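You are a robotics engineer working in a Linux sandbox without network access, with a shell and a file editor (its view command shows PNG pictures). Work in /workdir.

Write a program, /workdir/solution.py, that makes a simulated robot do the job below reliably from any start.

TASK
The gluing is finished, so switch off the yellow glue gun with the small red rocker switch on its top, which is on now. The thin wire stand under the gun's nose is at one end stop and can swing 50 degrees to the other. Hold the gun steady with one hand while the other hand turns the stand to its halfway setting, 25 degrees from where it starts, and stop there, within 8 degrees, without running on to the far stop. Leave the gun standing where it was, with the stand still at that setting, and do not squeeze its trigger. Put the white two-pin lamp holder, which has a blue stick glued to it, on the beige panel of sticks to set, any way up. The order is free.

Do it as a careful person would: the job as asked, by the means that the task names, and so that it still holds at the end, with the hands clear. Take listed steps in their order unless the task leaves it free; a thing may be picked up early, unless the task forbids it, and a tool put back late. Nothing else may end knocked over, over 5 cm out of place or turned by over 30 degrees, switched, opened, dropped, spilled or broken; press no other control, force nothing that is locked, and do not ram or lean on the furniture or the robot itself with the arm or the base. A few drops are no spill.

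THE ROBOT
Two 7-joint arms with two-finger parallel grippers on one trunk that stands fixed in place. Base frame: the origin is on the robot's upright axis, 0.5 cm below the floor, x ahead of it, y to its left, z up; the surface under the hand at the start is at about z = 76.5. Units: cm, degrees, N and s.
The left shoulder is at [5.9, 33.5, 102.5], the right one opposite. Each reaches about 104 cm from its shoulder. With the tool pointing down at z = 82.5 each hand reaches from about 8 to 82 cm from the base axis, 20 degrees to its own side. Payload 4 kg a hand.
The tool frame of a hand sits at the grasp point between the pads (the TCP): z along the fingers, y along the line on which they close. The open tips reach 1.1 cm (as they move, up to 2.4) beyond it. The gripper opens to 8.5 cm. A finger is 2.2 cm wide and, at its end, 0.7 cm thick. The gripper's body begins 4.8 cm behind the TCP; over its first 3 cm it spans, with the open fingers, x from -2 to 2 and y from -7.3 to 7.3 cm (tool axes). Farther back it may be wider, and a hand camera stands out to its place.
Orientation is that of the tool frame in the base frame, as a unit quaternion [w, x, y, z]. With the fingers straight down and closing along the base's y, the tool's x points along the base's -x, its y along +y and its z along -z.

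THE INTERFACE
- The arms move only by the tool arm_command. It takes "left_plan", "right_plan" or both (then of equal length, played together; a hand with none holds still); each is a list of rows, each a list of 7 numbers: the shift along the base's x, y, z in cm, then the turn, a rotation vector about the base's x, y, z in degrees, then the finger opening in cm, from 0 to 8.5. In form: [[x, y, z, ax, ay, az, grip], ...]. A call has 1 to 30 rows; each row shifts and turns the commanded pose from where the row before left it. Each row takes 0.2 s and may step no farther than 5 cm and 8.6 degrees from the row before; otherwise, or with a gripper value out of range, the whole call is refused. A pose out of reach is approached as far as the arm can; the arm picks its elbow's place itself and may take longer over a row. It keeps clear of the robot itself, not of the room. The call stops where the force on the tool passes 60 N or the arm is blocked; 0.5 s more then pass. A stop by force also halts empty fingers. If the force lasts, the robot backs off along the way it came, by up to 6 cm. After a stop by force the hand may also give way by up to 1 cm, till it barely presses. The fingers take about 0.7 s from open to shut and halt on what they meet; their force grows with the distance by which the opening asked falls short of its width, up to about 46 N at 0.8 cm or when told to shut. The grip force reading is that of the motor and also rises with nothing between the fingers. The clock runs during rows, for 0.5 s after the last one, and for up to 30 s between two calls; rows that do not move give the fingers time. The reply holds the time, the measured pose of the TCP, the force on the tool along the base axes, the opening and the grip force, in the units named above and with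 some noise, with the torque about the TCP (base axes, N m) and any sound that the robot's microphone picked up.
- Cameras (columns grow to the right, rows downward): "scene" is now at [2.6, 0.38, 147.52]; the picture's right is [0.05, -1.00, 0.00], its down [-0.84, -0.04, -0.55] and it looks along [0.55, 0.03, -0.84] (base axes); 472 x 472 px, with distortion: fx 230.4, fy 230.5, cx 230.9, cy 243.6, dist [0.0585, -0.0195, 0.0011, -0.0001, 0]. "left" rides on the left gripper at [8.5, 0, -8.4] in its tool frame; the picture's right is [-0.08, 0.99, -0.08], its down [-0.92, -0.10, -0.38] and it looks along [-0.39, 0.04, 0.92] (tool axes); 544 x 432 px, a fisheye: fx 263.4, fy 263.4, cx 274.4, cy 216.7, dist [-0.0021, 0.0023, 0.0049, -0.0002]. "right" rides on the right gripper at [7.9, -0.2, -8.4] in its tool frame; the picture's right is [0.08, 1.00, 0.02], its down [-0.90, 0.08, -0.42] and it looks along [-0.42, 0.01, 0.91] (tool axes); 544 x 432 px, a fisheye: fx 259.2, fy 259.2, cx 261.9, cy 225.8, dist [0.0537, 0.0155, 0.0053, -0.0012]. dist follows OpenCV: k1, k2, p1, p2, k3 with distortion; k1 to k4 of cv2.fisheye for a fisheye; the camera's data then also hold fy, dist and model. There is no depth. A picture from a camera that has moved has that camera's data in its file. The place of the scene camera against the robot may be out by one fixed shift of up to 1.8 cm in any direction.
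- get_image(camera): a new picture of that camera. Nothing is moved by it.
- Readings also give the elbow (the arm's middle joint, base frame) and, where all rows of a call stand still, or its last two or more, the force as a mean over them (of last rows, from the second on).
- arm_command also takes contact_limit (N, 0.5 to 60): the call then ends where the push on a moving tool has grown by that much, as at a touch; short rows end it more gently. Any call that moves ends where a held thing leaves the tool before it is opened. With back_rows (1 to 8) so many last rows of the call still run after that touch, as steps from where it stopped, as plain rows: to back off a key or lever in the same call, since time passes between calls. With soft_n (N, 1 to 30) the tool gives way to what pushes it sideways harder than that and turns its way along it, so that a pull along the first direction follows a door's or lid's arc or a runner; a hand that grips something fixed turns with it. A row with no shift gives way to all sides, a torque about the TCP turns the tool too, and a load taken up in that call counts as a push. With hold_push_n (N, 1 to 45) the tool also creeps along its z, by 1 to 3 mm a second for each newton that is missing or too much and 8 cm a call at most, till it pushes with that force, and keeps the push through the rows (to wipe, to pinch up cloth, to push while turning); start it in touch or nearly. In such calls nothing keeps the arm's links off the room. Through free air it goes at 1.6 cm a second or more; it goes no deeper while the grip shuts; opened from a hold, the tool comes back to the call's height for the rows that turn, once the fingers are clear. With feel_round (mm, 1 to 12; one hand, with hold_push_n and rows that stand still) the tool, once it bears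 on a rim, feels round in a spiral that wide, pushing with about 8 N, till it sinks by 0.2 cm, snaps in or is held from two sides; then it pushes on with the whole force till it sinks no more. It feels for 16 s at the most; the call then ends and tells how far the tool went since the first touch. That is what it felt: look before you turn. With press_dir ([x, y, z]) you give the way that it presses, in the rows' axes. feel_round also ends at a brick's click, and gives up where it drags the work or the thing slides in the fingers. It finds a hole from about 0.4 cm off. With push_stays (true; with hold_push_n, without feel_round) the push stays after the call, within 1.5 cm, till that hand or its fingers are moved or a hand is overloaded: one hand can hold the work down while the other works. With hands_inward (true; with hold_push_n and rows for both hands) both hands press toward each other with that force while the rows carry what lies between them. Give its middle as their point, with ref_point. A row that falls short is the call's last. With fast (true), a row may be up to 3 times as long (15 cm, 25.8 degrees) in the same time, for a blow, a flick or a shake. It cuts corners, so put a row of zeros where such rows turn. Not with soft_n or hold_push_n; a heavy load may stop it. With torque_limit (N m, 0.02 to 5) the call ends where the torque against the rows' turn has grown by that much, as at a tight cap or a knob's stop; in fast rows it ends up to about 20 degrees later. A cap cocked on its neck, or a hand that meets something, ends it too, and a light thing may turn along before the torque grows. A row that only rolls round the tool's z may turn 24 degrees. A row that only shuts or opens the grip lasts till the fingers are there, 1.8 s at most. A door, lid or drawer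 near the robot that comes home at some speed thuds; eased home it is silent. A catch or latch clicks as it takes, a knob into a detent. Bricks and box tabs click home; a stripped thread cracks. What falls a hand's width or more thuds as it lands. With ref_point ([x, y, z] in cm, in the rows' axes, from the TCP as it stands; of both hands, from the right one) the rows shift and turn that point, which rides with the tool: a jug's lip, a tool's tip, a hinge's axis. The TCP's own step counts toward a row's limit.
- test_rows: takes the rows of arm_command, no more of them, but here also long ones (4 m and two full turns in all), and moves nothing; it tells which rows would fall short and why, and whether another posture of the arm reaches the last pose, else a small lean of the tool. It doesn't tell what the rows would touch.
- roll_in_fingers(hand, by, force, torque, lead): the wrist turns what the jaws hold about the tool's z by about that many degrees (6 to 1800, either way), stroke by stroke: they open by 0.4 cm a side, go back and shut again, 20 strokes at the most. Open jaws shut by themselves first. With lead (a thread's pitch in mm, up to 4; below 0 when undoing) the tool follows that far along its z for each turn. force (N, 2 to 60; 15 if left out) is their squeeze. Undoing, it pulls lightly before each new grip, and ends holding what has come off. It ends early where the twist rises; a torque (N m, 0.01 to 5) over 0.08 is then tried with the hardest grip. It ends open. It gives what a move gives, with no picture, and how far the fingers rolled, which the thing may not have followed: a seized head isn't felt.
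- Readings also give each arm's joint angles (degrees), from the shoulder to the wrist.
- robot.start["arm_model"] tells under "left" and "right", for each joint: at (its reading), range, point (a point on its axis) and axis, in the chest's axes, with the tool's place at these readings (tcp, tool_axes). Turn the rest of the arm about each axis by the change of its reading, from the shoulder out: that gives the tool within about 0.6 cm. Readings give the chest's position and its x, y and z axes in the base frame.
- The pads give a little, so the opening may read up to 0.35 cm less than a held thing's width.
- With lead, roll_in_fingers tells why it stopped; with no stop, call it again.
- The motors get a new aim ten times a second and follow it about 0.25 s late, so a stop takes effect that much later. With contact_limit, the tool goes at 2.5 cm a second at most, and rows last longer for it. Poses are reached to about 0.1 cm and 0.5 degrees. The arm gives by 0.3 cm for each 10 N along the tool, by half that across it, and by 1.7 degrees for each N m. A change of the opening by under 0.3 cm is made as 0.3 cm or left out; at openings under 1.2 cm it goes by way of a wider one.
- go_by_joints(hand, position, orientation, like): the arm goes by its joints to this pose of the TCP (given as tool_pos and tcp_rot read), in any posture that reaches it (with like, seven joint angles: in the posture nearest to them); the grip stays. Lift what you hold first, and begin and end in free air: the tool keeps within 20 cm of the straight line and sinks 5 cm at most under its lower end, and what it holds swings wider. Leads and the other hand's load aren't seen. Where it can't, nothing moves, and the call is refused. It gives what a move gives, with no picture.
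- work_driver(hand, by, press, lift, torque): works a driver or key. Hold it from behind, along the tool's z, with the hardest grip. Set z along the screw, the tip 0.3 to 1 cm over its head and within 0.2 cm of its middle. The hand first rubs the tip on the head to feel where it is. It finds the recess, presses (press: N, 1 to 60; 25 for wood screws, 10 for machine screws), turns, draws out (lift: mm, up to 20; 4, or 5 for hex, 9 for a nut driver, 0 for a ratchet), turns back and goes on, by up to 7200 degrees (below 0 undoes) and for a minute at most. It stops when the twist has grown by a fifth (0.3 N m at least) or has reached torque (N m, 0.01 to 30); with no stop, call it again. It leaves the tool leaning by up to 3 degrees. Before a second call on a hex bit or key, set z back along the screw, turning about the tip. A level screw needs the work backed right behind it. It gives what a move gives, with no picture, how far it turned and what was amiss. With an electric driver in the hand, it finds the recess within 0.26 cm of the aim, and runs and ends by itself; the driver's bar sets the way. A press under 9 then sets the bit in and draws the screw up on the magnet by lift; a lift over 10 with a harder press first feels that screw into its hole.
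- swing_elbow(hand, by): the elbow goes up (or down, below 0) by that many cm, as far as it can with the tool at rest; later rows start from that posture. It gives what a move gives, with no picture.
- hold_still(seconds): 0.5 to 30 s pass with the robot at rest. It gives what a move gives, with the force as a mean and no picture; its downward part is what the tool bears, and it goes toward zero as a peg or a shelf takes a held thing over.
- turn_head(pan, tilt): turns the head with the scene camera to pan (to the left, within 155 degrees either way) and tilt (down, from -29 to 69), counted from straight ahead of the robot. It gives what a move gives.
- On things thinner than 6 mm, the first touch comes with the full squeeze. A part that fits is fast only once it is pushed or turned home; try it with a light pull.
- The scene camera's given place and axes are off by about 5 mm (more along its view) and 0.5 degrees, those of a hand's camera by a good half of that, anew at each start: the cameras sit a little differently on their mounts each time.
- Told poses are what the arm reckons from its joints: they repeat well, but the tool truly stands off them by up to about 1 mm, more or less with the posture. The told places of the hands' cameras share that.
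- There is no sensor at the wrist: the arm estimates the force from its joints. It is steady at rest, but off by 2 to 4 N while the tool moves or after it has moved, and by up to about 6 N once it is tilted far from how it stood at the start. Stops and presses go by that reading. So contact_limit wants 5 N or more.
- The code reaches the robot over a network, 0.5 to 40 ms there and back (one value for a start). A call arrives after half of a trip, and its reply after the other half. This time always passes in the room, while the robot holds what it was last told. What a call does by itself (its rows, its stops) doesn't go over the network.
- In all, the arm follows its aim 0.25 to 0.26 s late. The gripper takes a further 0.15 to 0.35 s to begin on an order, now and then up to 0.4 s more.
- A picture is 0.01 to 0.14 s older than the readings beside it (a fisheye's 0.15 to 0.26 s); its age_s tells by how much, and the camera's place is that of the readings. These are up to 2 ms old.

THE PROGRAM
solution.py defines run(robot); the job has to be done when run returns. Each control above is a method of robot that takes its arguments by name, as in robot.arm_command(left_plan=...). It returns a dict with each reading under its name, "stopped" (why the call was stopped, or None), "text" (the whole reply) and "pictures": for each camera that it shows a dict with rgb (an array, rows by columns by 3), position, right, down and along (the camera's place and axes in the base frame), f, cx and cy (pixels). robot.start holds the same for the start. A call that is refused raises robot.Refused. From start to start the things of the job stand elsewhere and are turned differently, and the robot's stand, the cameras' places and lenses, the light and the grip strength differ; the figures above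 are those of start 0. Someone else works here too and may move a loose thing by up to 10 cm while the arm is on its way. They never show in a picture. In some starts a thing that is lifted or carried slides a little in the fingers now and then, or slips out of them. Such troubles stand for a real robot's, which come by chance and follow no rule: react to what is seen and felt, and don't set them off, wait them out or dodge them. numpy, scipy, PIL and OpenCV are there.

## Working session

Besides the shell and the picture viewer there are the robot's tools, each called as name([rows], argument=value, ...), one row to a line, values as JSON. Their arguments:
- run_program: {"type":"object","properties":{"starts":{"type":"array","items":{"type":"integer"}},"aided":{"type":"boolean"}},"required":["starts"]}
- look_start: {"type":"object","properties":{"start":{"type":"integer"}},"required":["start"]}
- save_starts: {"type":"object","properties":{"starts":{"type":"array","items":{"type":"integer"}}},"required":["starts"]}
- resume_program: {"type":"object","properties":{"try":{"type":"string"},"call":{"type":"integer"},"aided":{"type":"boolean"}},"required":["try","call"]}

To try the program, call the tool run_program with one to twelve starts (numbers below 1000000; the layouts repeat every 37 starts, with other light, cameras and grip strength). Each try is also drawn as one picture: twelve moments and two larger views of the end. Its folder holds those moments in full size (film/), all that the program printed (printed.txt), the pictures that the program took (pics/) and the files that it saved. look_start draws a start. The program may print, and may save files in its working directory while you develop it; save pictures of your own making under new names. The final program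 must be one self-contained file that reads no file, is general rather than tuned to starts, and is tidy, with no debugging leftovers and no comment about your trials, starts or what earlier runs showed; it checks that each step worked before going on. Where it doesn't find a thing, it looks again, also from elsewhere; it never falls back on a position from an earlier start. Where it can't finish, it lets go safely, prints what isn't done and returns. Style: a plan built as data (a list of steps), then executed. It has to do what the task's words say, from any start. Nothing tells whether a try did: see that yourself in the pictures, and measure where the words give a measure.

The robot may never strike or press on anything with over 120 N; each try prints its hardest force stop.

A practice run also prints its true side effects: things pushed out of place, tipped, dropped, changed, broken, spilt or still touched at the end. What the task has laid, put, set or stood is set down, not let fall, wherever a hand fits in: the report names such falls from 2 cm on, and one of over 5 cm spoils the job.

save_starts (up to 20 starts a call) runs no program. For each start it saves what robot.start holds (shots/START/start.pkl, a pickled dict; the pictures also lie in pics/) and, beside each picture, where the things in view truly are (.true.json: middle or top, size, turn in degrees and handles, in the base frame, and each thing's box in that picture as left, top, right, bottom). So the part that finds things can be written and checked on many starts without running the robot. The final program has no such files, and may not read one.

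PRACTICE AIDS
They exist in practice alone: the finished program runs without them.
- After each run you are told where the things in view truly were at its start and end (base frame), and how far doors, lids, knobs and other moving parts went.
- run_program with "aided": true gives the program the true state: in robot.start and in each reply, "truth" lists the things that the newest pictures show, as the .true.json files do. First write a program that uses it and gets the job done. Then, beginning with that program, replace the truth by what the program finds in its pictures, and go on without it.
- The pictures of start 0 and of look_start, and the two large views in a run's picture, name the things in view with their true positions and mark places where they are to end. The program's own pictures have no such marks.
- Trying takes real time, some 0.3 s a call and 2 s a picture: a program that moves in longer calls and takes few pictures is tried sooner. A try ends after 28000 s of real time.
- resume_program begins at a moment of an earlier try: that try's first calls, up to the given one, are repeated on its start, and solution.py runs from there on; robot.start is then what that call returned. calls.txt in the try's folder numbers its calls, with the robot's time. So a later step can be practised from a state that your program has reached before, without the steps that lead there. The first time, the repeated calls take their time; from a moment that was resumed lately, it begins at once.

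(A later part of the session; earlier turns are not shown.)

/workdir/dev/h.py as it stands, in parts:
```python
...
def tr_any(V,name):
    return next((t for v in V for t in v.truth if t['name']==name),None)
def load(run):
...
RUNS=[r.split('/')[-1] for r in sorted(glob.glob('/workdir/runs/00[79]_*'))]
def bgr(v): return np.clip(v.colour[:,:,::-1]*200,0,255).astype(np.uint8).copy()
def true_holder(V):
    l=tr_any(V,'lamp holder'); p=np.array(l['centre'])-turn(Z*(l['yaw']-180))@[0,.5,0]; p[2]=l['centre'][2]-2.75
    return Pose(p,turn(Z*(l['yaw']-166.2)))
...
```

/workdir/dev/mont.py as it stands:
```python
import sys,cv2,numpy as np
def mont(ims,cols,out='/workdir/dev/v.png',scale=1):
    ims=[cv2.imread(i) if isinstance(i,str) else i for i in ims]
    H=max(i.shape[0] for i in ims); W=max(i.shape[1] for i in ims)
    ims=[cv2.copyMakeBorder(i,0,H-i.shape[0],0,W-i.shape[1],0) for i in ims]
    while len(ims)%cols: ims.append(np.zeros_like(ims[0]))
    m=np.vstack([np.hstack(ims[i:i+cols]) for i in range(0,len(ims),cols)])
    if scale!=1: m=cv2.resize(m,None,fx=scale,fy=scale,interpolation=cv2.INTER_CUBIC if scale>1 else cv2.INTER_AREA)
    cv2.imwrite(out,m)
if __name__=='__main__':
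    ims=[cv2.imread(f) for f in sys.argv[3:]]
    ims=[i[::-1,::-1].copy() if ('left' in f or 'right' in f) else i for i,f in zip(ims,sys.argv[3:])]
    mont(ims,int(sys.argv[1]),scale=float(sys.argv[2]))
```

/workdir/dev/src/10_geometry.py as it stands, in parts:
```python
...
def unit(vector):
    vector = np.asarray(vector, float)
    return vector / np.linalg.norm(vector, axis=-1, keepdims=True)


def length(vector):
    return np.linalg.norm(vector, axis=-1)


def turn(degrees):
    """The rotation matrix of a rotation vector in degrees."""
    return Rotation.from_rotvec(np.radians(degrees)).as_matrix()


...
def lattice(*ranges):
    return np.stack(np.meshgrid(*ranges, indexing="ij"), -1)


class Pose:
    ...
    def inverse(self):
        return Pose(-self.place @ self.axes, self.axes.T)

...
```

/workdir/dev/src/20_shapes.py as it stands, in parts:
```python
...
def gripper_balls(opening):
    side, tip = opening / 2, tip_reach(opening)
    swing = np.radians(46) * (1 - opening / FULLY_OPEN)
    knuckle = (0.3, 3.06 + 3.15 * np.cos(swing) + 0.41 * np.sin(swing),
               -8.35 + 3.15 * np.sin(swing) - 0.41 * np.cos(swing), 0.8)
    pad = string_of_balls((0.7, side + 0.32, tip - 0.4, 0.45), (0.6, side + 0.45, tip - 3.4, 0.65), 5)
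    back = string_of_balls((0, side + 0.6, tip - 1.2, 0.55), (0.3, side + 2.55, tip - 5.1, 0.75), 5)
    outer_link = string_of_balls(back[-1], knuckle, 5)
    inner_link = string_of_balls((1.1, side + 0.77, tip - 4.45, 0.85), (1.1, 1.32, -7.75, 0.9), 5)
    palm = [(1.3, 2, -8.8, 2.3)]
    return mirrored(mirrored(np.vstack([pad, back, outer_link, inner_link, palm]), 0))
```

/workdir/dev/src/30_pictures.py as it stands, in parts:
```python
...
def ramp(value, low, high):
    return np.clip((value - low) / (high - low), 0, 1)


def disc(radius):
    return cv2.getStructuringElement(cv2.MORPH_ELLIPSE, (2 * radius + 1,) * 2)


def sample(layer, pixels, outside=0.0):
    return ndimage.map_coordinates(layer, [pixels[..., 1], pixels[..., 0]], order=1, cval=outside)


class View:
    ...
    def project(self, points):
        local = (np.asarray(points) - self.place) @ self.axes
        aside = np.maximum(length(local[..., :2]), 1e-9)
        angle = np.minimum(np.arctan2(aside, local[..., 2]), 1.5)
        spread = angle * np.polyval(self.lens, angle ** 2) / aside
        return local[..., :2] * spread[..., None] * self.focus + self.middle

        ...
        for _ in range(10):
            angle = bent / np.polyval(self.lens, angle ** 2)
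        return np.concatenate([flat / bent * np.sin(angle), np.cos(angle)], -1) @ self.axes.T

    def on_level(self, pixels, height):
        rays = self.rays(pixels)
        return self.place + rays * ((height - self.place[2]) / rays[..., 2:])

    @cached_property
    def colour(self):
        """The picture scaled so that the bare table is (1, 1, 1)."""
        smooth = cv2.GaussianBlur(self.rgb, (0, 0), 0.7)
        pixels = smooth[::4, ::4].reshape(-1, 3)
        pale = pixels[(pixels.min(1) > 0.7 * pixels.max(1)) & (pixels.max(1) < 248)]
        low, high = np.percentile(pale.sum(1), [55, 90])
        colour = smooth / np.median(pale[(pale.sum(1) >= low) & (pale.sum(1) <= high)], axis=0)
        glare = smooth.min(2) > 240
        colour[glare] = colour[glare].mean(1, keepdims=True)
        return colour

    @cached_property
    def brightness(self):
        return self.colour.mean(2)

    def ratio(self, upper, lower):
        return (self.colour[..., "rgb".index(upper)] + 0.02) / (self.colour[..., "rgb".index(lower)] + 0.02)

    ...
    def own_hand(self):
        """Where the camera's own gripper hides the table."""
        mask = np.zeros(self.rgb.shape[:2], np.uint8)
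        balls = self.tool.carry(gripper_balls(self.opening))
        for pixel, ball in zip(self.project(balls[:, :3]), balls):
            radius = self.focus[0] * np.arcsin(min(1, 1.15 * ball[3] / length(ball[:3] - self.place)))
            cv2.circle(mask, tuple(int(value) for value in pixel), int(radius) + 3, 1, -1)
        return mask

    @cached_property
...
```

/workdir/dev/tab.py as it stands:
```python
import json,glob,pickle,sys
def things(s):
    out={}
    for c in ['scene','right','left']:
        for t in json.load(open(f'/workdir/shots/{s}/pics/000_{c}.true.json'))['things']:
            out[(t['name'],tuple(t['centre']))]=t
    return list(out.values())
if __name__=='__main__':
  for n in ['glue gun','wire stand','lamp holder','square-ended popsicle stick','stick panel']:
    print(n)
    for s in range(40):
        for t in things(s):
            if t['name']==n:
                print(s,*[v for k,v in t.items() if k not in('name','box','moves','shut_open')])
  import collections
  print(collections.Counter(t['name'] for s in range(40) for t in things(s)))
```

View /workdir/dev/v.png

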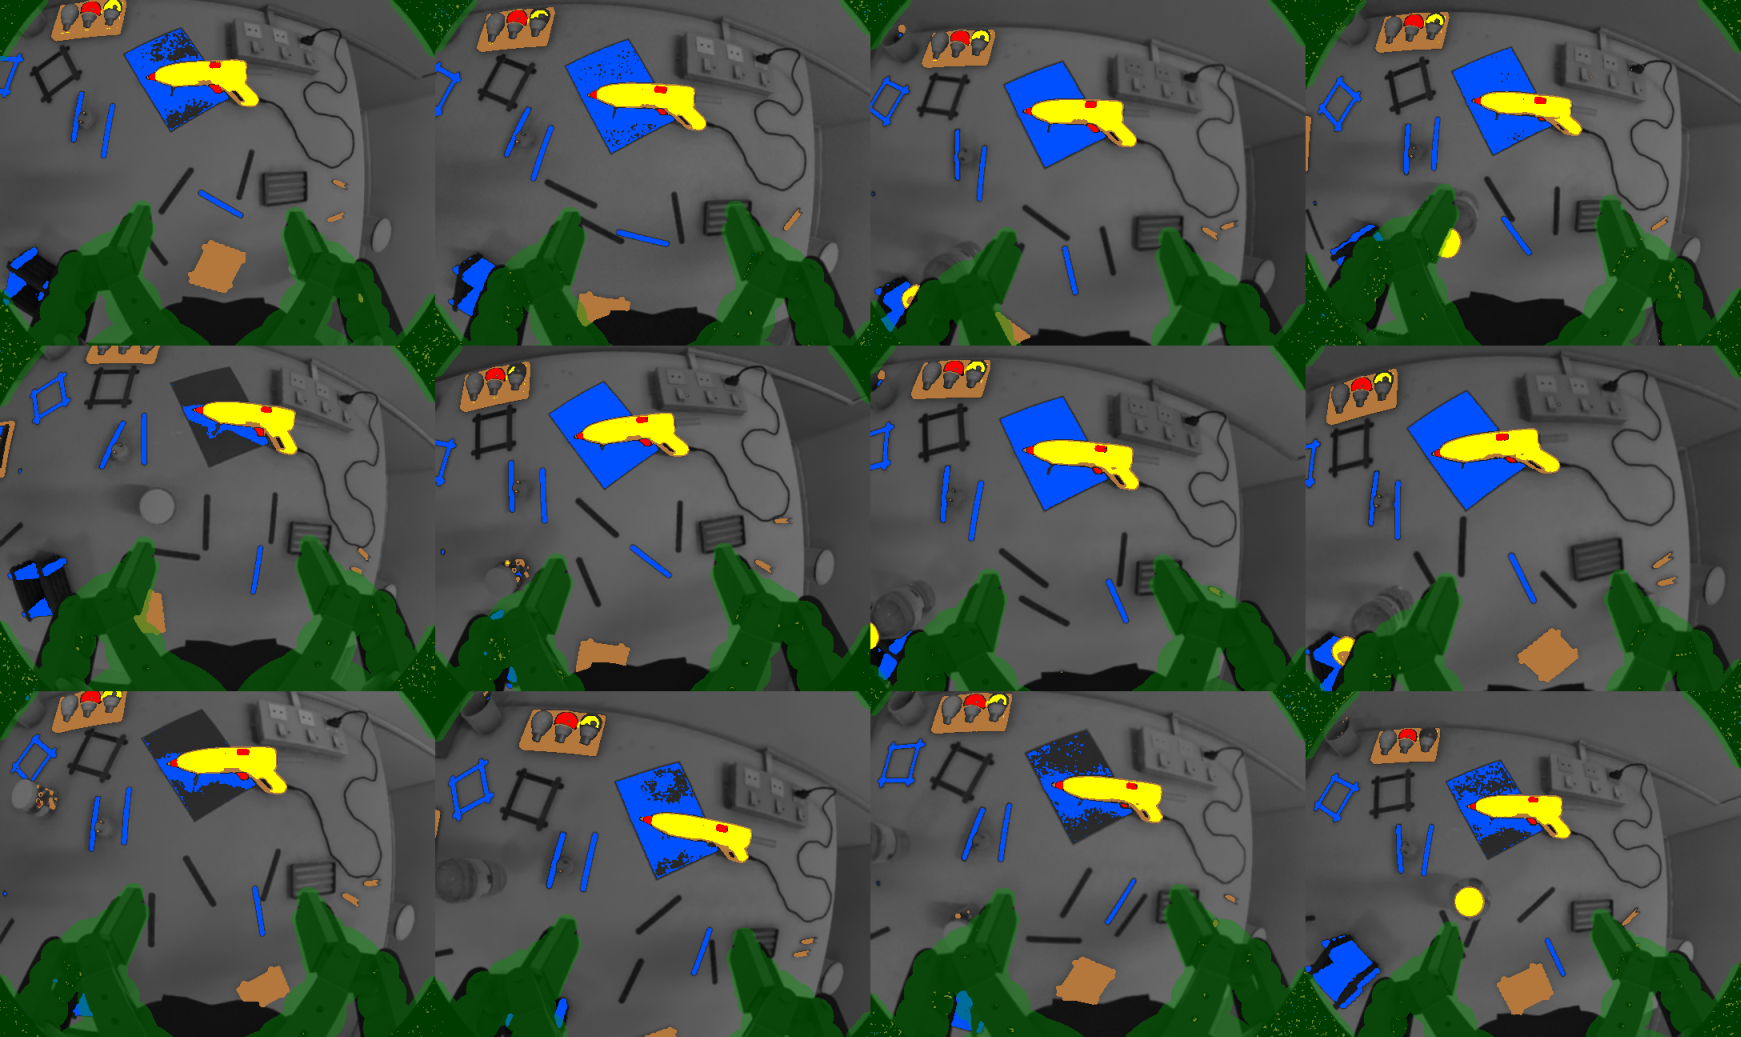

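```bash
cd /workdir/dev && cat > t3.py <<'E'
from tab import *
import collections,numpy as np
C=collections.defaultdict(list)
for s in range(40):
    for t in things(s): C[t['name']].append(t)
for n,L in C.items():
    c=np.array([t['centre'] for t in L]); print(n,len(L),c.min(0),c.max(0),L[0].get('size'))
for s in range(40):
    T={t['name']:t for t in things(s)}
    g=T['glue gun']; a=np.radians(g['yaw']+179.2); R=np.array([[np.cos(a),-np.sin(a)],[np.sin(a),np.cos(a)]])
    o=[]
    for n in('water bottle','bead jar','stick lamp shade','stick panel','lamp holder'):
        if n in T:
            c=np.array(T[n]['centre'][:2]); o.append(f"{n[-5:]} {c.round()}"+(f" g{((c-g['centre'][:2])@R+[6.45,0]).round()}" if n[0]!='s' else ''))
    st=pickle.load(open(f'/workdir/shots/{s}/start.pkl','rb'))
    print(s,*o,st['chest position'][2])
E
python3 t3.py
```

```text
glue gun 40 [ 77.3 -17.6  78.9] [86.1 -2.3 80.8] [21.6, 3.4, 15.3]
wire stand 26 [ 79.6 -10.9  76.3] [86.4  2.2 78.2] None
lamp holder 40 [69.6  6.8 77.9] [79.8 21.3 79.7] [3.3, 4.3, 5.5]
stick panel 40 [ 26.7 -21.1  75.3] [50.1 18.9 77.2] [11.1, 11.2, 0.4]
stick lamp shade 40 [36.  13.  79.5] [54.  33.3 81.4] [11.8, 11.8, 8.8]
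bead jar lid 20 [ 53.6 -33.   84.1] [69.2 31.7 85.9] [5.3, 5.2, 1.5]
popsicle stick 116 [ 48.9 -24.4  75.2] [78.4 44.  77.1] [11.2, 1.3, 0.2]
hot glue stick 147 [ 52.8 -35.2  76. ] [78.3 -9.6 88.2] [10.0, 1.1, 1.1]
square-ended popsicle stick 9 [70.6  8.5 78.1] [78.5 19.9 79.6] [10.2, 1.2, 0.2]
refill tray 36 [ 55.4 -35.   75.9] [ 66.4 -21.6  77.8] [11.8, 7.5, 1.6]
bead jar 18 [ 53.6 -33.   79.9] [69.2 26.4 81.6] [6.2, 6.2, 9.3]
wooden peg 27 [ 43.  -55.1  75.8] [ 62.1 -34.2  77.5] [7.5, 0.9, 1.0]
brown peg jaw 5 [ 53.4 -42.7  75.8] [ 60.5 -34.   77.3] None
beige peg jaw 18 [ 43.9 -52.8  75.9] [ 59.5 -37.1  77.5] None
lid 20 [ 35.9 -43.4  96.1] [75.1 25.6 98. ] [3.2, 3.2, 1.3]
water bottle 19 [ 35.9 -43.4  85.8] [68.2 21.6 87.6] [6.4, 6.4, 21.3]
glue gun switch 13 [ 78.6 -16.7  87.4] [86.3 -1.6 89.3] None
stick offcut 6 [56.1 32.7 75.4] [65.4 46.7 76.9] [1.2, 1.1, 0.2]
0 d jar [ 61. -10.] g[  7. -21.] shade [49. 28.] panel [31. 15.] older [77.  9.] g[-16. -11.] 102.48
1 shade [46. 22.] panel [ 39. -17.] older [76.  8.] g[-15.  -9.] 102.48
2 ottle [ 46. -35.] g[ 36. -38.] shade [44. 28.] panel [ 48. -13.] older [78. 15.] g[-16.  -9.] 102.47
3 ottle [56. 14.] g[-12. -27.] d jar [ 54. -33.] g[ 36. -26.] shade [41. 29.] panel [ 42. -15.] older [74. 16.] g[-15.  -9.] 102.48
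4 ottle [62.  4.] g[ -6. -26.] shade [49. 17.] panel [42. -2.] older [79. 12.] g[-16. -10.] 102.49
5 shade [47. 26.] panel [38.  2.] older [76. 14.] g[-16. -10.] 102.47
6 d jar [61. 23.] g[-29. -27.] shade [41. 15.] panel [ 41. -12.] older [72.  7.] g[-16. -12.] 102.48
7 ottle [68. -1.] g[ -2. -18.] shade [54. 28.] panel [ 45. -11.] older [78. 11.] g[-16. -11.] 102.49
8 d jar [65. 16.] g[-15. -25.] shade [49. 25.] panel [33. 19.] older [79. 14.] g[-16. -10.] 102.47
9 ottle [63.  7.] g[-10. -23.] shade [43. 27.] panel [33. -5.] older [78. 10.] g[-15.  -8.] 102.49
10 shade [41. 20.] panel [39.  0.] older [75. 19.] g[-17.  -9.] 102.46
11 shade [44. 29.] panel [32. 10.] older [72. 14.] g[-16. -12.] 102.5
12 d jar [60. 11.] g[ -9. -25.] shade [46. 22.] panel [31.  7.] older [76. 18.] g[-17. -10.] 102.46
13 ottle [57. 14.] g[-10. -30.] d jar [ 66. -10.] g[ 10. -16.] shade [44. 29.] panel [38. 10.] older [77. 14.] g[-15. -11.] 102.49
14 d jar [57. 10.] g[ -8. -28.] shade [48. 30.] panel [39. -6.] older [78. 11.] g[-15.  -8.] 102.48
15 ottle [ 59. -11.] g[  8. -21.] shade [48. 24.] panel [32.  2.] older [73.  9.] g[-15. -12.] 102.47
16 ottle [60.  2.] g[ -3. -21.] shade [47. 25.] panel [ 27. -10.] older [70. 13.] g[-15. -12.] 102.48
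17 ottle [62. -1.] g[ -3. -21.] shade [48. 25.] panel [34.  8.] older [76.  9.] g[-16. -11.] 102.47
18 d jar [69.  1.] g[ -6. -20.] shade [53. 27.] panel [47.  7.] older [80.  9.] g[-17. -11.] 102.49
19 ottle [58.  7.] g[ -2. -23.] shade [36. 25.] panel [27. 11.] older [70. 18.] g[-15. -12.] 102.48
20 ottle [62. -8.] g[ 11. -16.] shade [42. 33.] panel [37.  3.] older [73. 17.] g[-16.  -9.] 102.48
21 ottle [68. -8.] g[  6. -16.] d jar [60. 16.] g[-16. -27.] shade [44. 21.] panel [37.  1.] older [76. 13.] g[-16. -10.] 102.48
22 d jar [56. 26.] g[-30. -29.] shade [44. 17.] panel [44. -8.] older [72. 11.] g[-16. -11.] 102.49
23 ottle [63.  1.] g[  5. -20.] shade [41. 27.] panel [40. 11.] older [74. 21.] g[-16. -11.] 102.48
24 d jar [64. -7.] g[  7. -17.] shade [43. 31.] panel [29.  7.] older [77. 14.] g[-15.  -8.] 102.47
25 ottle [61. 13.] g[-12. -26.] shade [43. 22.] panel [ 50. -15.] older [78. 15.] g[-15.  -9.] 102.47
26 ottle [59. 19.] g[-19. -31.] shade [50. 30.] panel [33. -6.] older [76. 10.] g[-16. -11.] 102.48
27 d jar [61. -7.] g[  4. -21.] shade [45. 22.] panel [ 38. -10.] older [77. 10.] g[-15.  -9.] 102.49
28 ottle [65. -8.] g[  6. -18.] shade [52. 28.] panel [31. 15.] older [77. 10.] g[-15. -12.] 102.47
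29 d jar [64.  9.] g[ -8. -21.] shade [37. 24.] panel [43. -8.] older [76. 14.] g[-15.  -9.] 102.46
30 shade [43. 24.] panel [40. -7.] older [77. 12.] g[-16. -10.] 102.48
31 d jar [ 62. -10.] g[  5. -20.] shade [40. 24.] panel [ 35. -15.] older [77.  8.] g[-16.  -9.] 102.46
32 shade [54. 21.] panel [40. -0.] older [77.  9.] g[-17. -11.] 102.47
33 shade [43. 21.] panel [ 35. -14.] older [70. 11.] g[-17. -12.] 102.49
34 ottle [62.  4.] g[ -9. -22.] shade [41. 23.] panel [35. -0.] older [73. 10.] g[-16. -12.] 102.47
35 ottle [ 36. -43.] g[ 43. -44.] d jar [58. 24.] g[-26. -29.] shade [41. 17.] panel [ 37. -21.] older [73. 12.] g[-16. -13.] 102.48
36 ottle [66. 22.] g[-30. -18.] shade [40. 13.] panel [ 29. -14.] older [70.  7.] g[-16. -12.] 102.49
37 d jar [ 61. -10.] g[  7. -21.] shade [49. 28.] panel [31. 15.] older [77.  9.] g[-16. -11.] 102.49
38 d jar [ 62. -18.] g[ 14. -16.] shade [46. 22.] panel [ 39. -17.] older [76.  8.] g[-15.  -9.] 102.47
39 d jar [62. 12.] g[-12. -26.] shade [44. 28.] panel [ 48. -13.] older [78. 15.] g[-16.  -9.] 102.48
```

```bash
cd /workdir/dev && cat > t4.py <<'E'
from h import *
for r in RUNS[:6]:
    V=load(r); v=V[7]
    T=v.tool.inverse(); eye=T(v.place)
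    out=[]
    for y in(-3,-2,-1,0,1,2,3):
        zs=np.arange(-3,-9,-.05); P=np.c_[zs*0+2,zs*0+y,zs]
        b=sample(v.brightness,v.project(v.tool(P)))
        k=np.nonzero(b>.3)[0]; out.append(zs[k[-1]] if len(k) else 0)
    print(eye,np.array(out))
E
python3 t4.py
```

```text
[ 8.3  -0.53 -9.11] [-7.4 -6.  -5.4 -5.6 -5.4 -6.1 -7.4]
[ 8.26  0.41 -8.54] [-6.8  -5.85 -5.3  -5.5  -5.35 -5.9  -6.85]
[ 8.02  0.48 -8.57] [ 0.   -5.85 -5.35 -5.5  -5.35 -5.9  -4.95]
[ 7.41  0.39 -8.07] [-7.2  -5.9  -5.35 -5.5  -5.35 -5.95 -6.85]
[ 7.87 -0.29 -8.63] [-7.15 -6.05 -5.4  -5.6  -5.4  -6.   -7.55]
[ 7.66  0.69 -7.89] [-6.45 -5.85 -5.3  -5.4  -5.25 -5.8  -4.85]
```

```bash
cd /workdir/dev && python3 - <<'E'
import re
p='src/20_shapes.py'; s=open(p).read()
s=s.replace("palm = [(1.3, 2, -8.8, 2.3)]","palm = [(0.9, 0.7, -6.4, 1.5), (1.3, 2, -8.8, 2.3)]")
open(p,'w').write(s)
p='src/30_pictures.py'; s=open(p).read()
s=s.replace("""            cv2.circle(mask, tuple(int(value) for value in pixel), int(radius) + 3, 1, -1)
        return mask
""","""            cv2.circle(mask, tuple(int(value) for value in pixel), int(radius), 1, -1)
        dark = self.colour.max(2) < 0.3
        return cv2.dilate(mask | cv2.dilate(mask, disc(14)) & dark, disc(3))
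""")
open(p,'w').write(s)
E
cat > src/40_table.py <<'E'
# -------------------------------------------------------------------- the table and what stands on it

WORK_AREA = ((18, 100), (-52, 52))
TALLEST = 24


def floor_plan(area, step, height):
    return lattice(np.arange(*area[0], step), np.arange(*area[1], step), [height])[:, :, 0]


def laid_flat(view, points):
    """The view's colours at a sheet of points; not a number where it does not show them."""
    pixels = view.project(points).astype(np.float32)
    colours = cv2.remap(view.colour, pixels, None, cv2.INTER_LINEAR)
    colours[cv2.remap(view.usable, pixels, None, cv2.INTER_LINEAR) < 0.99] = np.nan
    return np.ma.masked_invalid(colours)


def table_height(views):
    """The height at which the flat things on the table fall together in all views."""
    def disagreement(height):
        points = floor_plan(((35, 90), (-40, 40)), 0.4, height)
        sheets = np.ma.stack([laid_flat(view, points)[..., 0] for view in views])
        return abs(sheets - sheets.mean(0)).mean()

    best = 76.5
    for span in (3, 0.6):
        best = min(best + np.linspace(-span, span, 13), key=disagreement)
    return best - 0.15


def hidden_table(views, points):
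    """For each view, where on the table it shows something else than the other views do."""
    sheets = np.ma.stack([laid_flat(view, points) for view in views])
    usual = np.ma.median(sheets, axis=0).filled(1).astype(np.float32)
    lowest, highest = cv2.erode(usual, disc(2)), cv2.dilate(usual, disc(2))
    for sheet in sheets:
        known = ~sheet.mask[..., 0] & (sheets[..., 0].count(0) >= 3)
        sheet = np.where(known[..., None], sheet.data, usual)
        light = np.clip(128 * (sheet + 0.05) / (usual + 0.05), 1, 255).astype(np.uint8)
        sheet = sheet * 128 / cv2.medianBlur(light, 71)
        odd = (np.maximum(lowest - sheet, sheet - highest).max(2) > 0.06).astype(np.uint8)
        yield cv2.dilate(cv2.morphologyEx(odd, cv2.MORPH_CLOSE, disc(5)), disc(1)) * known, known


def obstacle_heights(views, table):
    """How high things stand over each square centimetre of the work area."""
    step = 0.33
    sheet = floor_plan(((0, 125), (-80, 80)), step, table)
    room = np.stack([floor_plan(WORK_AREA, 1, table + height) for height in range(1, TALLEST + 1)])
    blocked, seen = np.zeros((2, *room.shape[:-1]))
    for view, (hidden, known) in zip(views, hidden_table(views, sheet)):
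        behind = view.place + (room - view.place) * (table - view.place[2]) / (room[..., 2:] - view.place[2])
        cells = ((behind - sheet[0, 0]) / step)[..., 1::-1]
        blocked += sample(hidden.astype(np.float32), cells)
        seen += sample(known.astype(np.float32), cells)
    votes = blocked / (seen + 0.5) - 0.6
    return np.concatenate([np.zeros_like(votes[:1]), votes.cumsum(0)]).argmax(0)

E
cat > t5.py <<'E'
from h import *
ims=[]
for r in RUNS:
    V=load(r); W=V[:9]; t0=time.time(); t=table_height(W); t1=time.time()
    true=tr_any(V,'lamp holder')['centre'][2]-2.75
    H=obstacle_heights(W,t); print(r,round(t-true,2),round(t1-t0,1),round(time.time()-t1,1))
    im=cv2.applyColorMap((H*10).astype(np.uint8),cv2.COLORMAP_TURBO); im=cv2.resize(im,None,fx=4,fy=4,interpolation=0)
    for n,rad in(('water bottle',3.2),('bead jar',3.1),('stick lamp shade',7),('lamp holder',1.6)):
        o=tr_any(V,n)
        if o: cv2.circle(im,(int((o['centre'][1]-WORK_AREA[1][0]+.5)*4),int((o['centre'][0]-WORK_AREA[0][0]+.5)*4)),int(rad*4),(255,255,255),1)
    ims.append(im[::-1,::-1].copy())
mont(ims,4)
E
python3 t5.py
```

```text
007_start2 -0.4 0.8 0.6
007_start5 0.0 0.8 0.6
009_start13 0.0 0.8 0.6
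009_start16 -0.3 0.8 0.6
009_start18 -0.1 0.8 0.6
009_start21 -0.4 0.9 0.6
009_start26 -0.3 0.9 0.7
009_start3 -0.2 0.8 0.6
009_start35 -0.0 0.8 0.6
009_start36 -0.2 0.9 0.6
009_start6 0.0 0.8 0.6
009_start7 -0.0 0.8 0.6
```

View /workdir/dev/v.png

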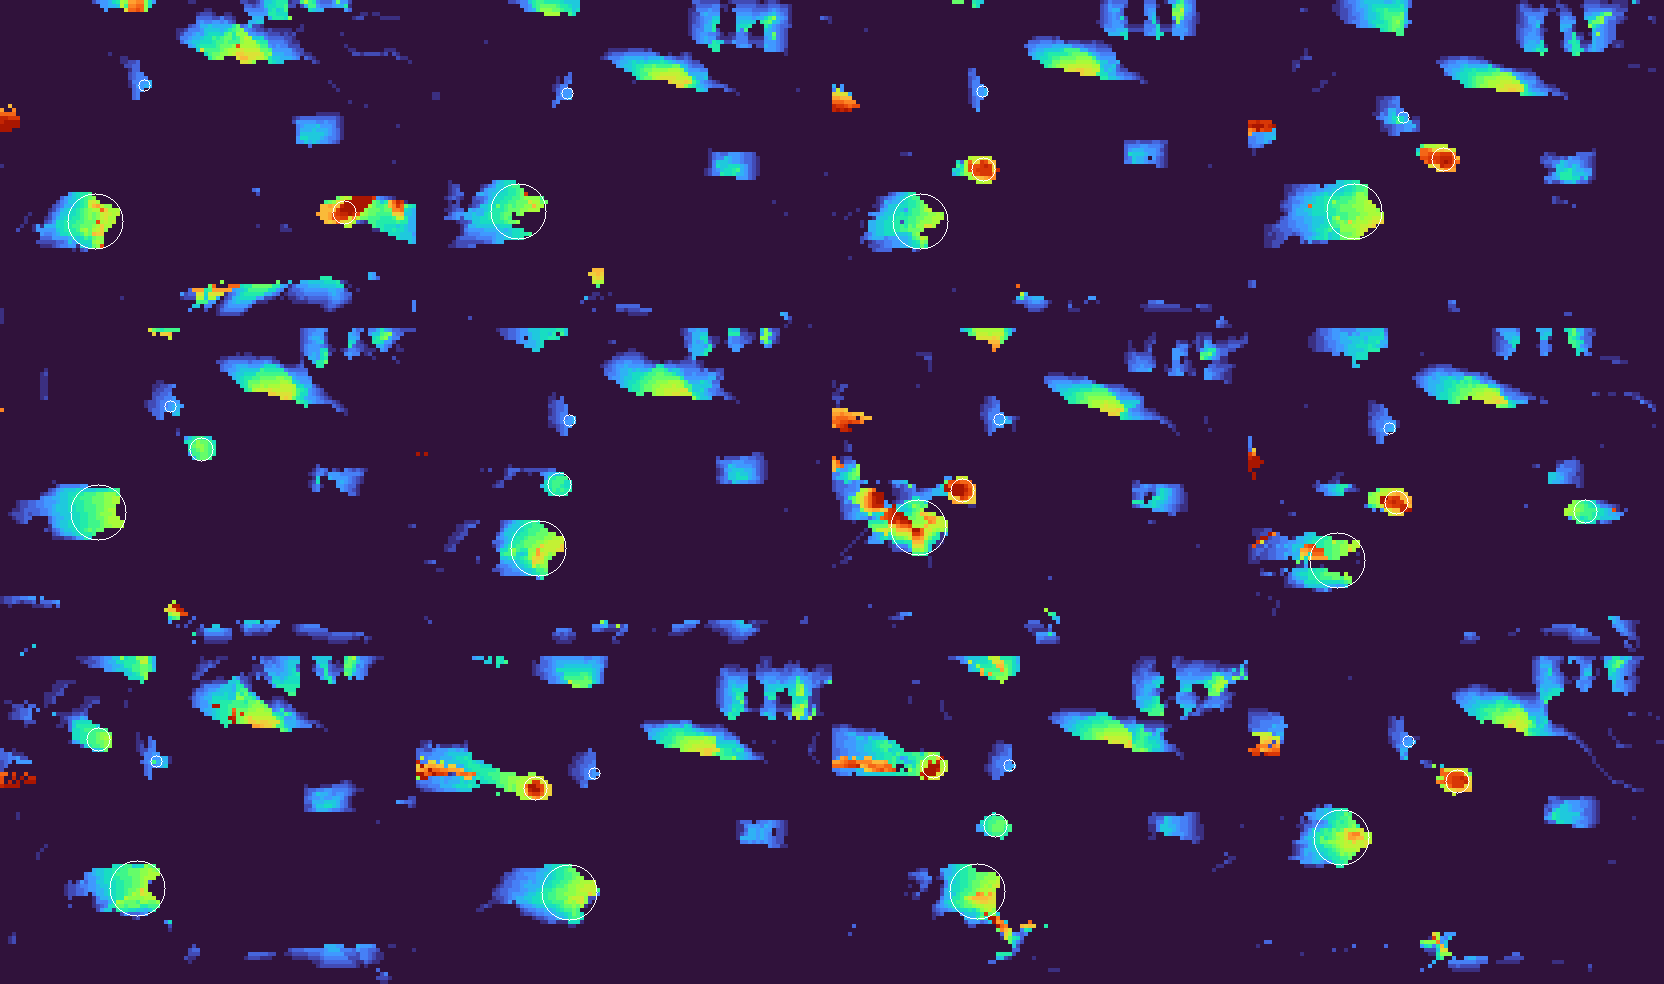

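```bash
cd /workdir/dev && python3 - <<'E'
p='src/40_table.py'; s=open(p).read()
s=s.replace("    return best - 0.15\n","    return best\n")
s=s.replace("""    usual = np.ma.median(sheets, axis=0).filled(1).astype(np.float32)
""","""    usual = np.ma.median(sheets, axis=0).filled(1).astype(np.float32)
    usual[((sheets.min(3) > 0.75).sum(0) >= 2).filled(False) & (usual.min(2) < 0.5)] = 0.9
""")
s=s.replace("""        odd = (np.maximum(lowest - sheet, sheet - highest).max(2) > 0.06).astype(np.uint8)
""","""        odd = ((np.maximum(lowest - sheet, sheet - highest).max(2) > 0.06) | (sheet.max(2) < 0.22)).astype(np.uint8)
""")
open(p,'w').write(s)
E
python3 t5.py
```

```text
007_start2 -0.25 0.9 0.9
007_start5 0.15 0.9 0.8
009_start13 0.15 0.9 0.7
009_start16 -0.15 0.8 0.8
009_start18 0.05 0.8 0.8
009_start21 -0.25 0.8 0.8
009_start26 -0.15 0.8 0.8
009_start3 -0.05 0.8 0.8
009_start35 0.15 0.8 0.8
009_start36 -0.05 0.8 0.8
009_start6 0.15 0.8 0.8
009_start7 0.15 0.8 0.8
```

View /workdir/dev/v.png

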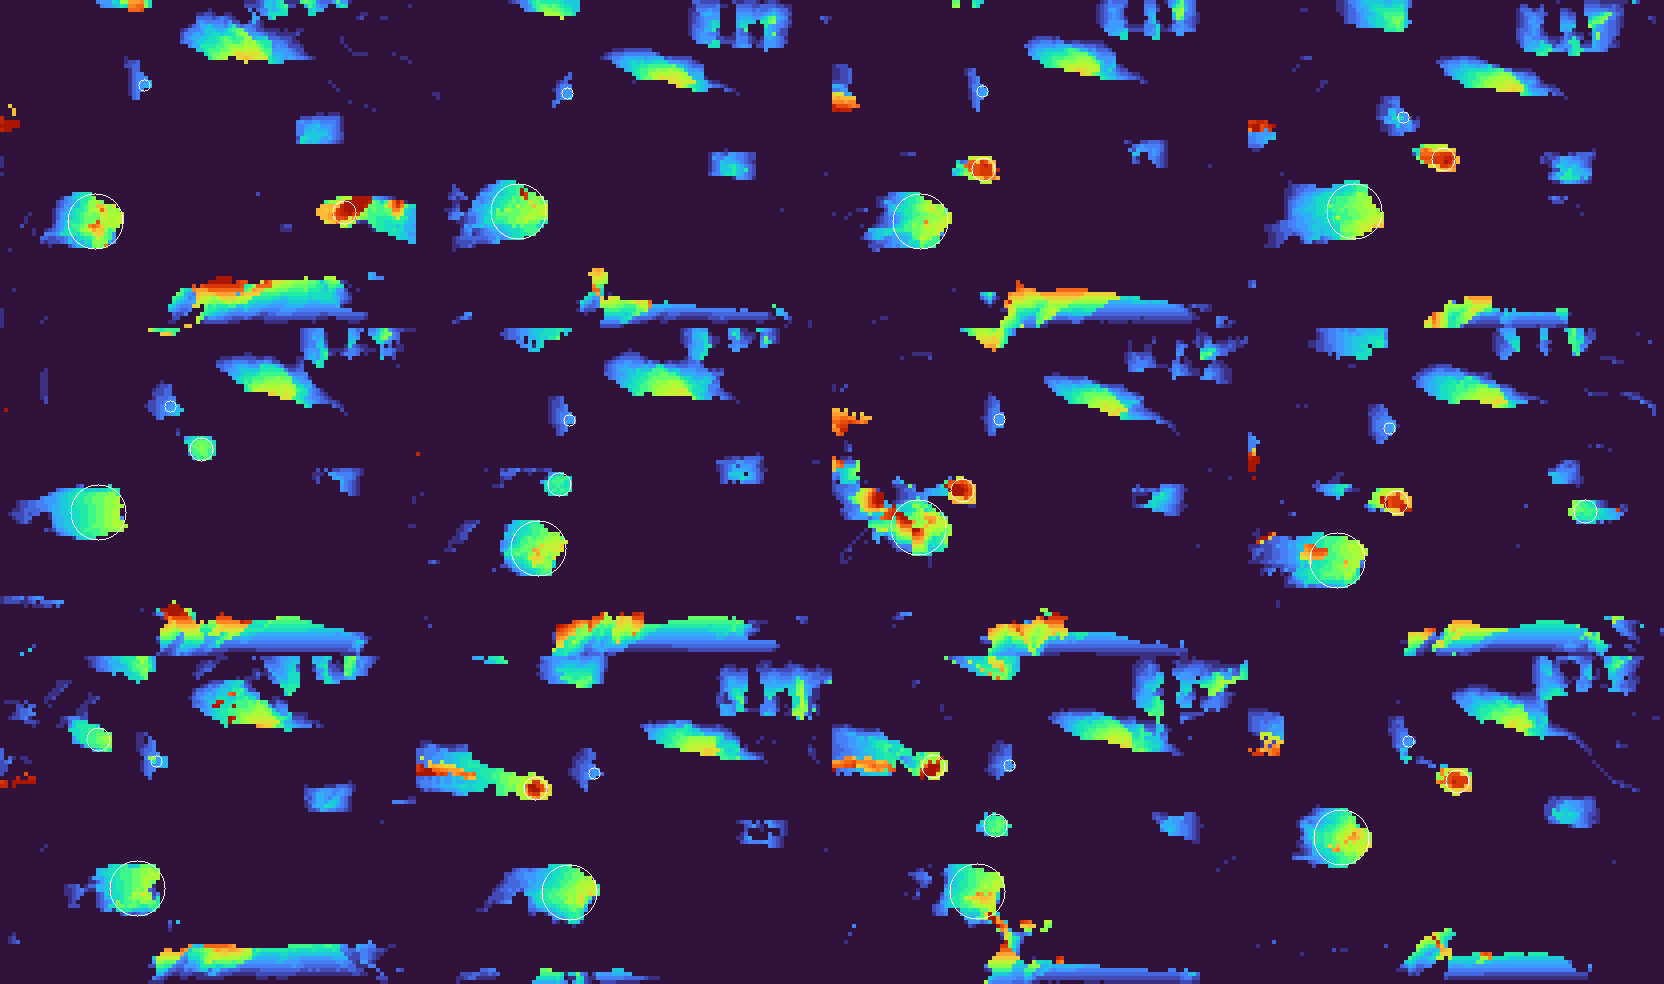

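```bash
cd /workdir/dev && cat > t6.py <<'E'
from h import *
ims=[]
for r in RUNS:
    V=load(r); W=V[:9]; t=tr_any(V,'lamp holder')['centre'][2]-2.75
    pts=floor_plan(((0,125),(-80,80)),.4,t)
    S=np.ma.stack([laid_flat(v,pts) for v in W]); u=np.ma.median(S,0).filled(0)
    ims.append((u[::-1,::-1,::-1]*200).clip(0,255).astype(np.uint8))
mont(ims,4)
E
python3 t6.py
```

```text
(no output)
```

View /workdir/dev/v.png

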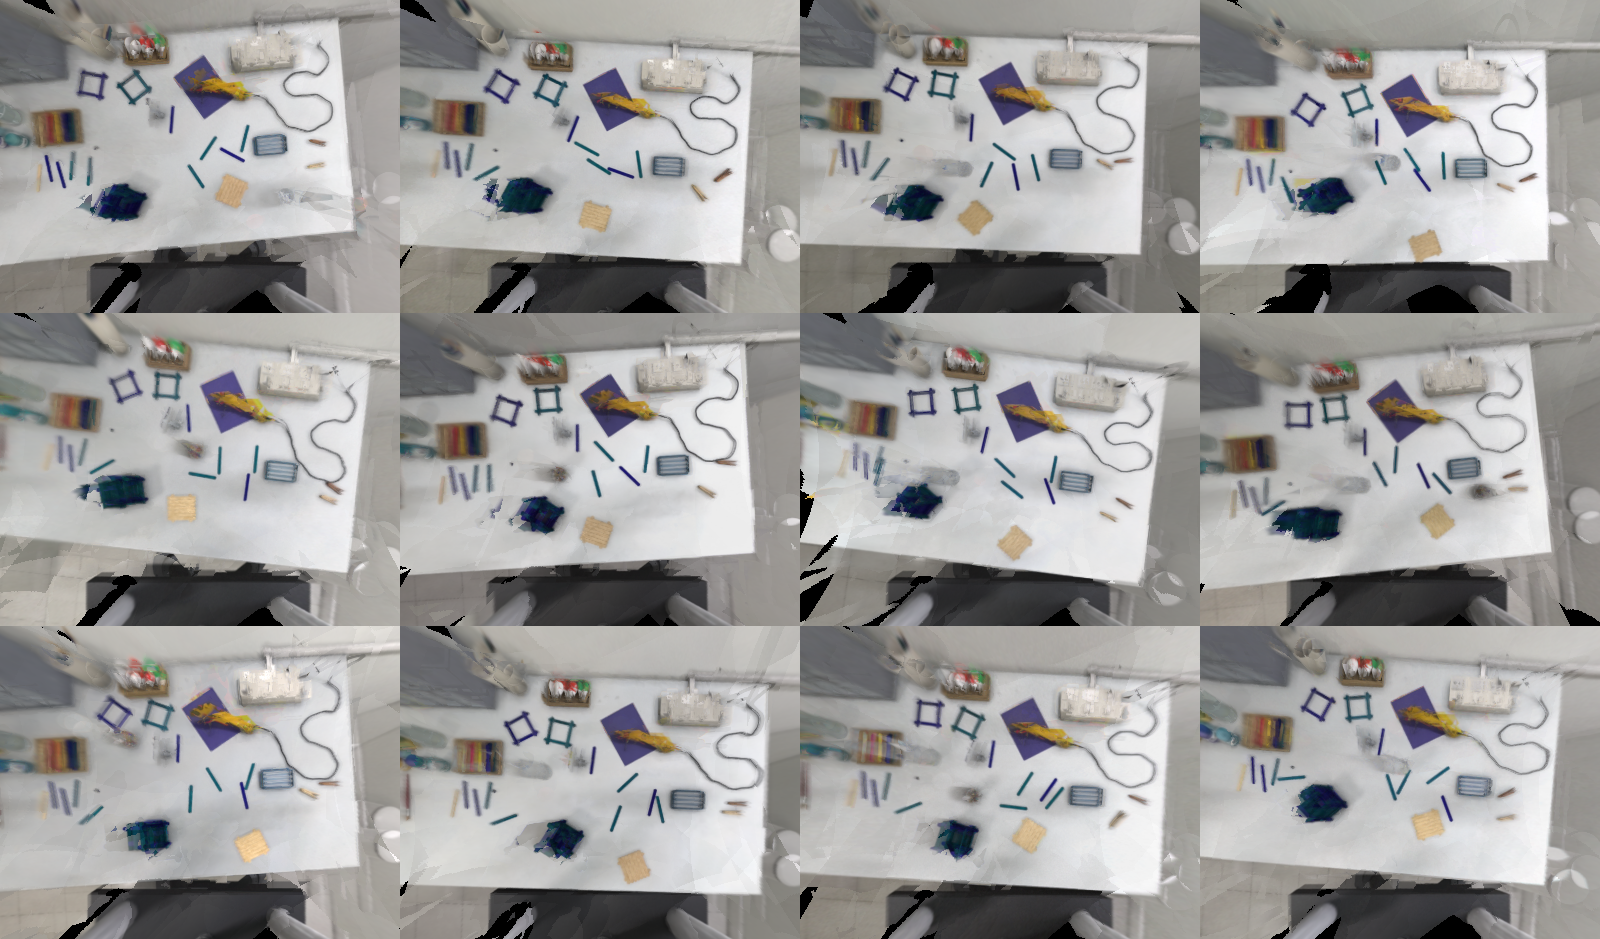

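```bash
cd /workdir/dev && python3 - <<'E'
p='src/40_table.py'; s=open(p).read()
s=s.replace("((0, 125), (-80, 80))","((26, 125), (-80, 80))")
s=s.replace("""        odd = ((np.maximum(lowest - sheet, sheet - highest).max(2) > 0.06) | (sheet.max(2) < 0.22)).astype(np.uint8)
""","""        deep_shade = (sheet.max(2) < 0.22) & (sheet.max(2) > 2 * sheet.min(2))
        odd = ((np.maximum(lowest - sheet, sheet - highest).max(2) > 0.06) | deep_shade).astype(np.uint8)
""")
open(p,'w').write(s)
E
cat > t7.py <<'E'
from h import *
ims=[]
for r in RUNS:
    V=load(r); H=true_holder(V)
    for i in(7,12,13):
        v=V[i]; c=v.project(H([0,1,2.5])); d=length(v.place-H.place); s=int(260*7/d)
        M=np.array([[100/s,0,100-c[0]*100/s],[0,100/s,100-c[1]*100/s]])
        ims.append(cv2.warpAffine(bgr(v),M,(200,200),flags=cv2.INTER_CUBIC))
mont(ims,9)
E
python3 t7.py
```

```text
(no output)
```

View /workdir/dev/v.png

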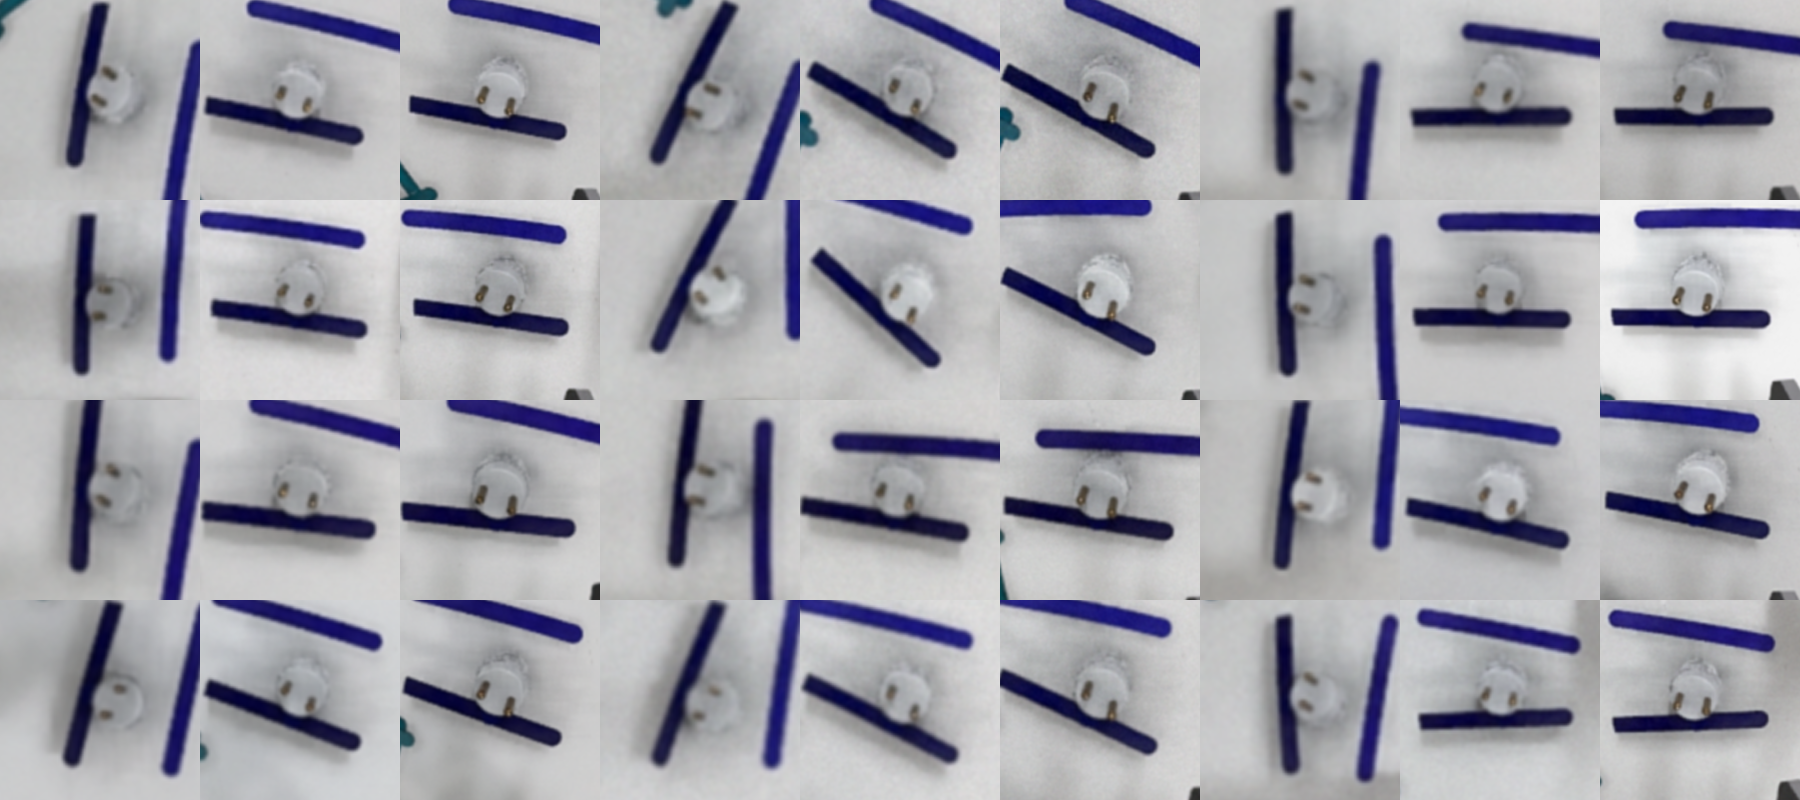

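```bash
cd /workdir/dev && cat > t8.py <<'E'
from h import *
a=np.linspace(0,2*np.pi,72,endpoint=False)
ring=lambda r,z:np.c_[r*np.cos(a),r*np.sin(a),z+0*a]
pin=turn(Z*-13.8)@[.83,0,0]
P=np.vstack([ring(1.65,0),ring(1.65,2.2),ring(1.4,3.8),[s*pin+[0,0,5.5] for s in(-1,1)],list(product((5.6,),(1.5,2.7),(2.7,2.9))),ring(.6,2.7)+[-3.9,2.1,0],ring(.6,2.9)+[-3.9,2.1,0]])
rng=np.random.default_rng(0)
for com in([.03,.1,1.9],[.06,.2,2.3],[.1,.3,2.7]):
    U=unit(rng.normal(size=(500,3))); f=lambda U:((com-P)@U.T).max(0)
    for s in np.r_[[.04]*500,np.geomspace(.04,.001,300)]:
        W=unit(U+s*rng.normal(size=U.shape)); k=f(W)<f(U); U[k]=W[k]
    C=[]
    for u in U:
        for c in C:
            if c[0]@u>.99: c[1]+=1; break
        else: C.append([u,1])
    print(com)
    for u,n in sorted(C,key=lambda c:-c[1]): print('  ',u,n,f(u[None]))
E
python3 t8.py
```

```text
[0.03, 0.1, 1.9]
   [-0.52  0.85 -0.  ] 152 [1.72]
   [ 0. -0.  1.] 112 [1.9]
   [ 0.67  0.74 -0.  ] 93 [1.74]
   [ 0.   -0.72 -0.69] 68 [2.57]
   [-0.   -0.93  0.36] 65 [2.13]
   [0.13 0.99 0.  ] 5 [1.75]
   [ 0.3   0.95 -0.  ] 4 [1.75]
   [ 0.54  0.84 -0.  ] 1 [1.75]
[0.06, 0.2, 2.3]
   [-0.5   0.85 -0.15] 152 [1.76]
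   [ 0.64  0.75 -0.15] 115 [1.8]
   [ 0.   -0.93  0.36] 82 [2.19]
   [ 0.   -0.72 -0.69] 81 [2.22]
   [0. 0. 1.] 69 [2.3]
   [ 0.21  0.96 -0.15] 1 [1.82]
[0.1, 0.3, 2.7]
   [-0.5   0.85 -0.15] 136 [1.76]
   [ 0.   -0.72 -0.69] 116 [1.87]
   [-0.   -0.93  0.36] 113 [2.24]
   [ 0.64  0.75 -0.15] 84 [1.84]
   [0. 0. 1.] 44 [2.7]
   [ 0.18  0.75 -0.63] 5 [2.02]
   [ 0.46  0.88 -0.15] 1 [1.86]
   [-0.   -0.97  0.22] 1 [2.34]
```

```bash
cd /workdir/dev && python3 - <<'E'
p='src/30_pictures.py'; s=open(p).read()
s=s.replace('''    @cached_property
    def blue(self):
        return np.minimum(ramp(self.ratio("b", "g"), 1.2, 1.5), ramp(self.colour[..., 1], 0.6, 0.1))
''','''    @cached_property
    def blue(self):
        """Narrow blue things, darker than what is round them."""
        green = self.colour[..., 1] + 0.01
        darkness = 1 - green / cv2.morphologyEx(green, cv2.MORPH_CLOSE, disc(13))
        hue = cv2.dilate(ramp(cv2.blur(self.ratio("b", "g"), (3, 3)), 1.25, 1.55), disc(2))
        return np.minimum(hue, ramp(darkness, 0.15, 0.75))
''')
open(p,'w').write(s)
E
cat > t7.py <<'E'
from h import *
ims=[]
for r in RUNS:
    V=load(r); H=true_holder(V)
    for i in(7,12,13):
        v=V[i]; c=v.project(H([0,1,2.5])); d=length(v.place-H.place); s=int(260*7/d)
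        M=np.array([[100/s,0,100-c[0]*100/s],[0,100/s,100-c[1]*100/s]])
        im=np.dstack([v.blue*255,v.brightness*60,v.brown*255]).clip(0,255).astype(np.uint8)
        ims.append(cv2.warpAffine(im,M,(200,200),flags=cv2.INTER_CUBIC))
mont(ims,9)
E
python3 t7.py
```

```text
(no output)
```

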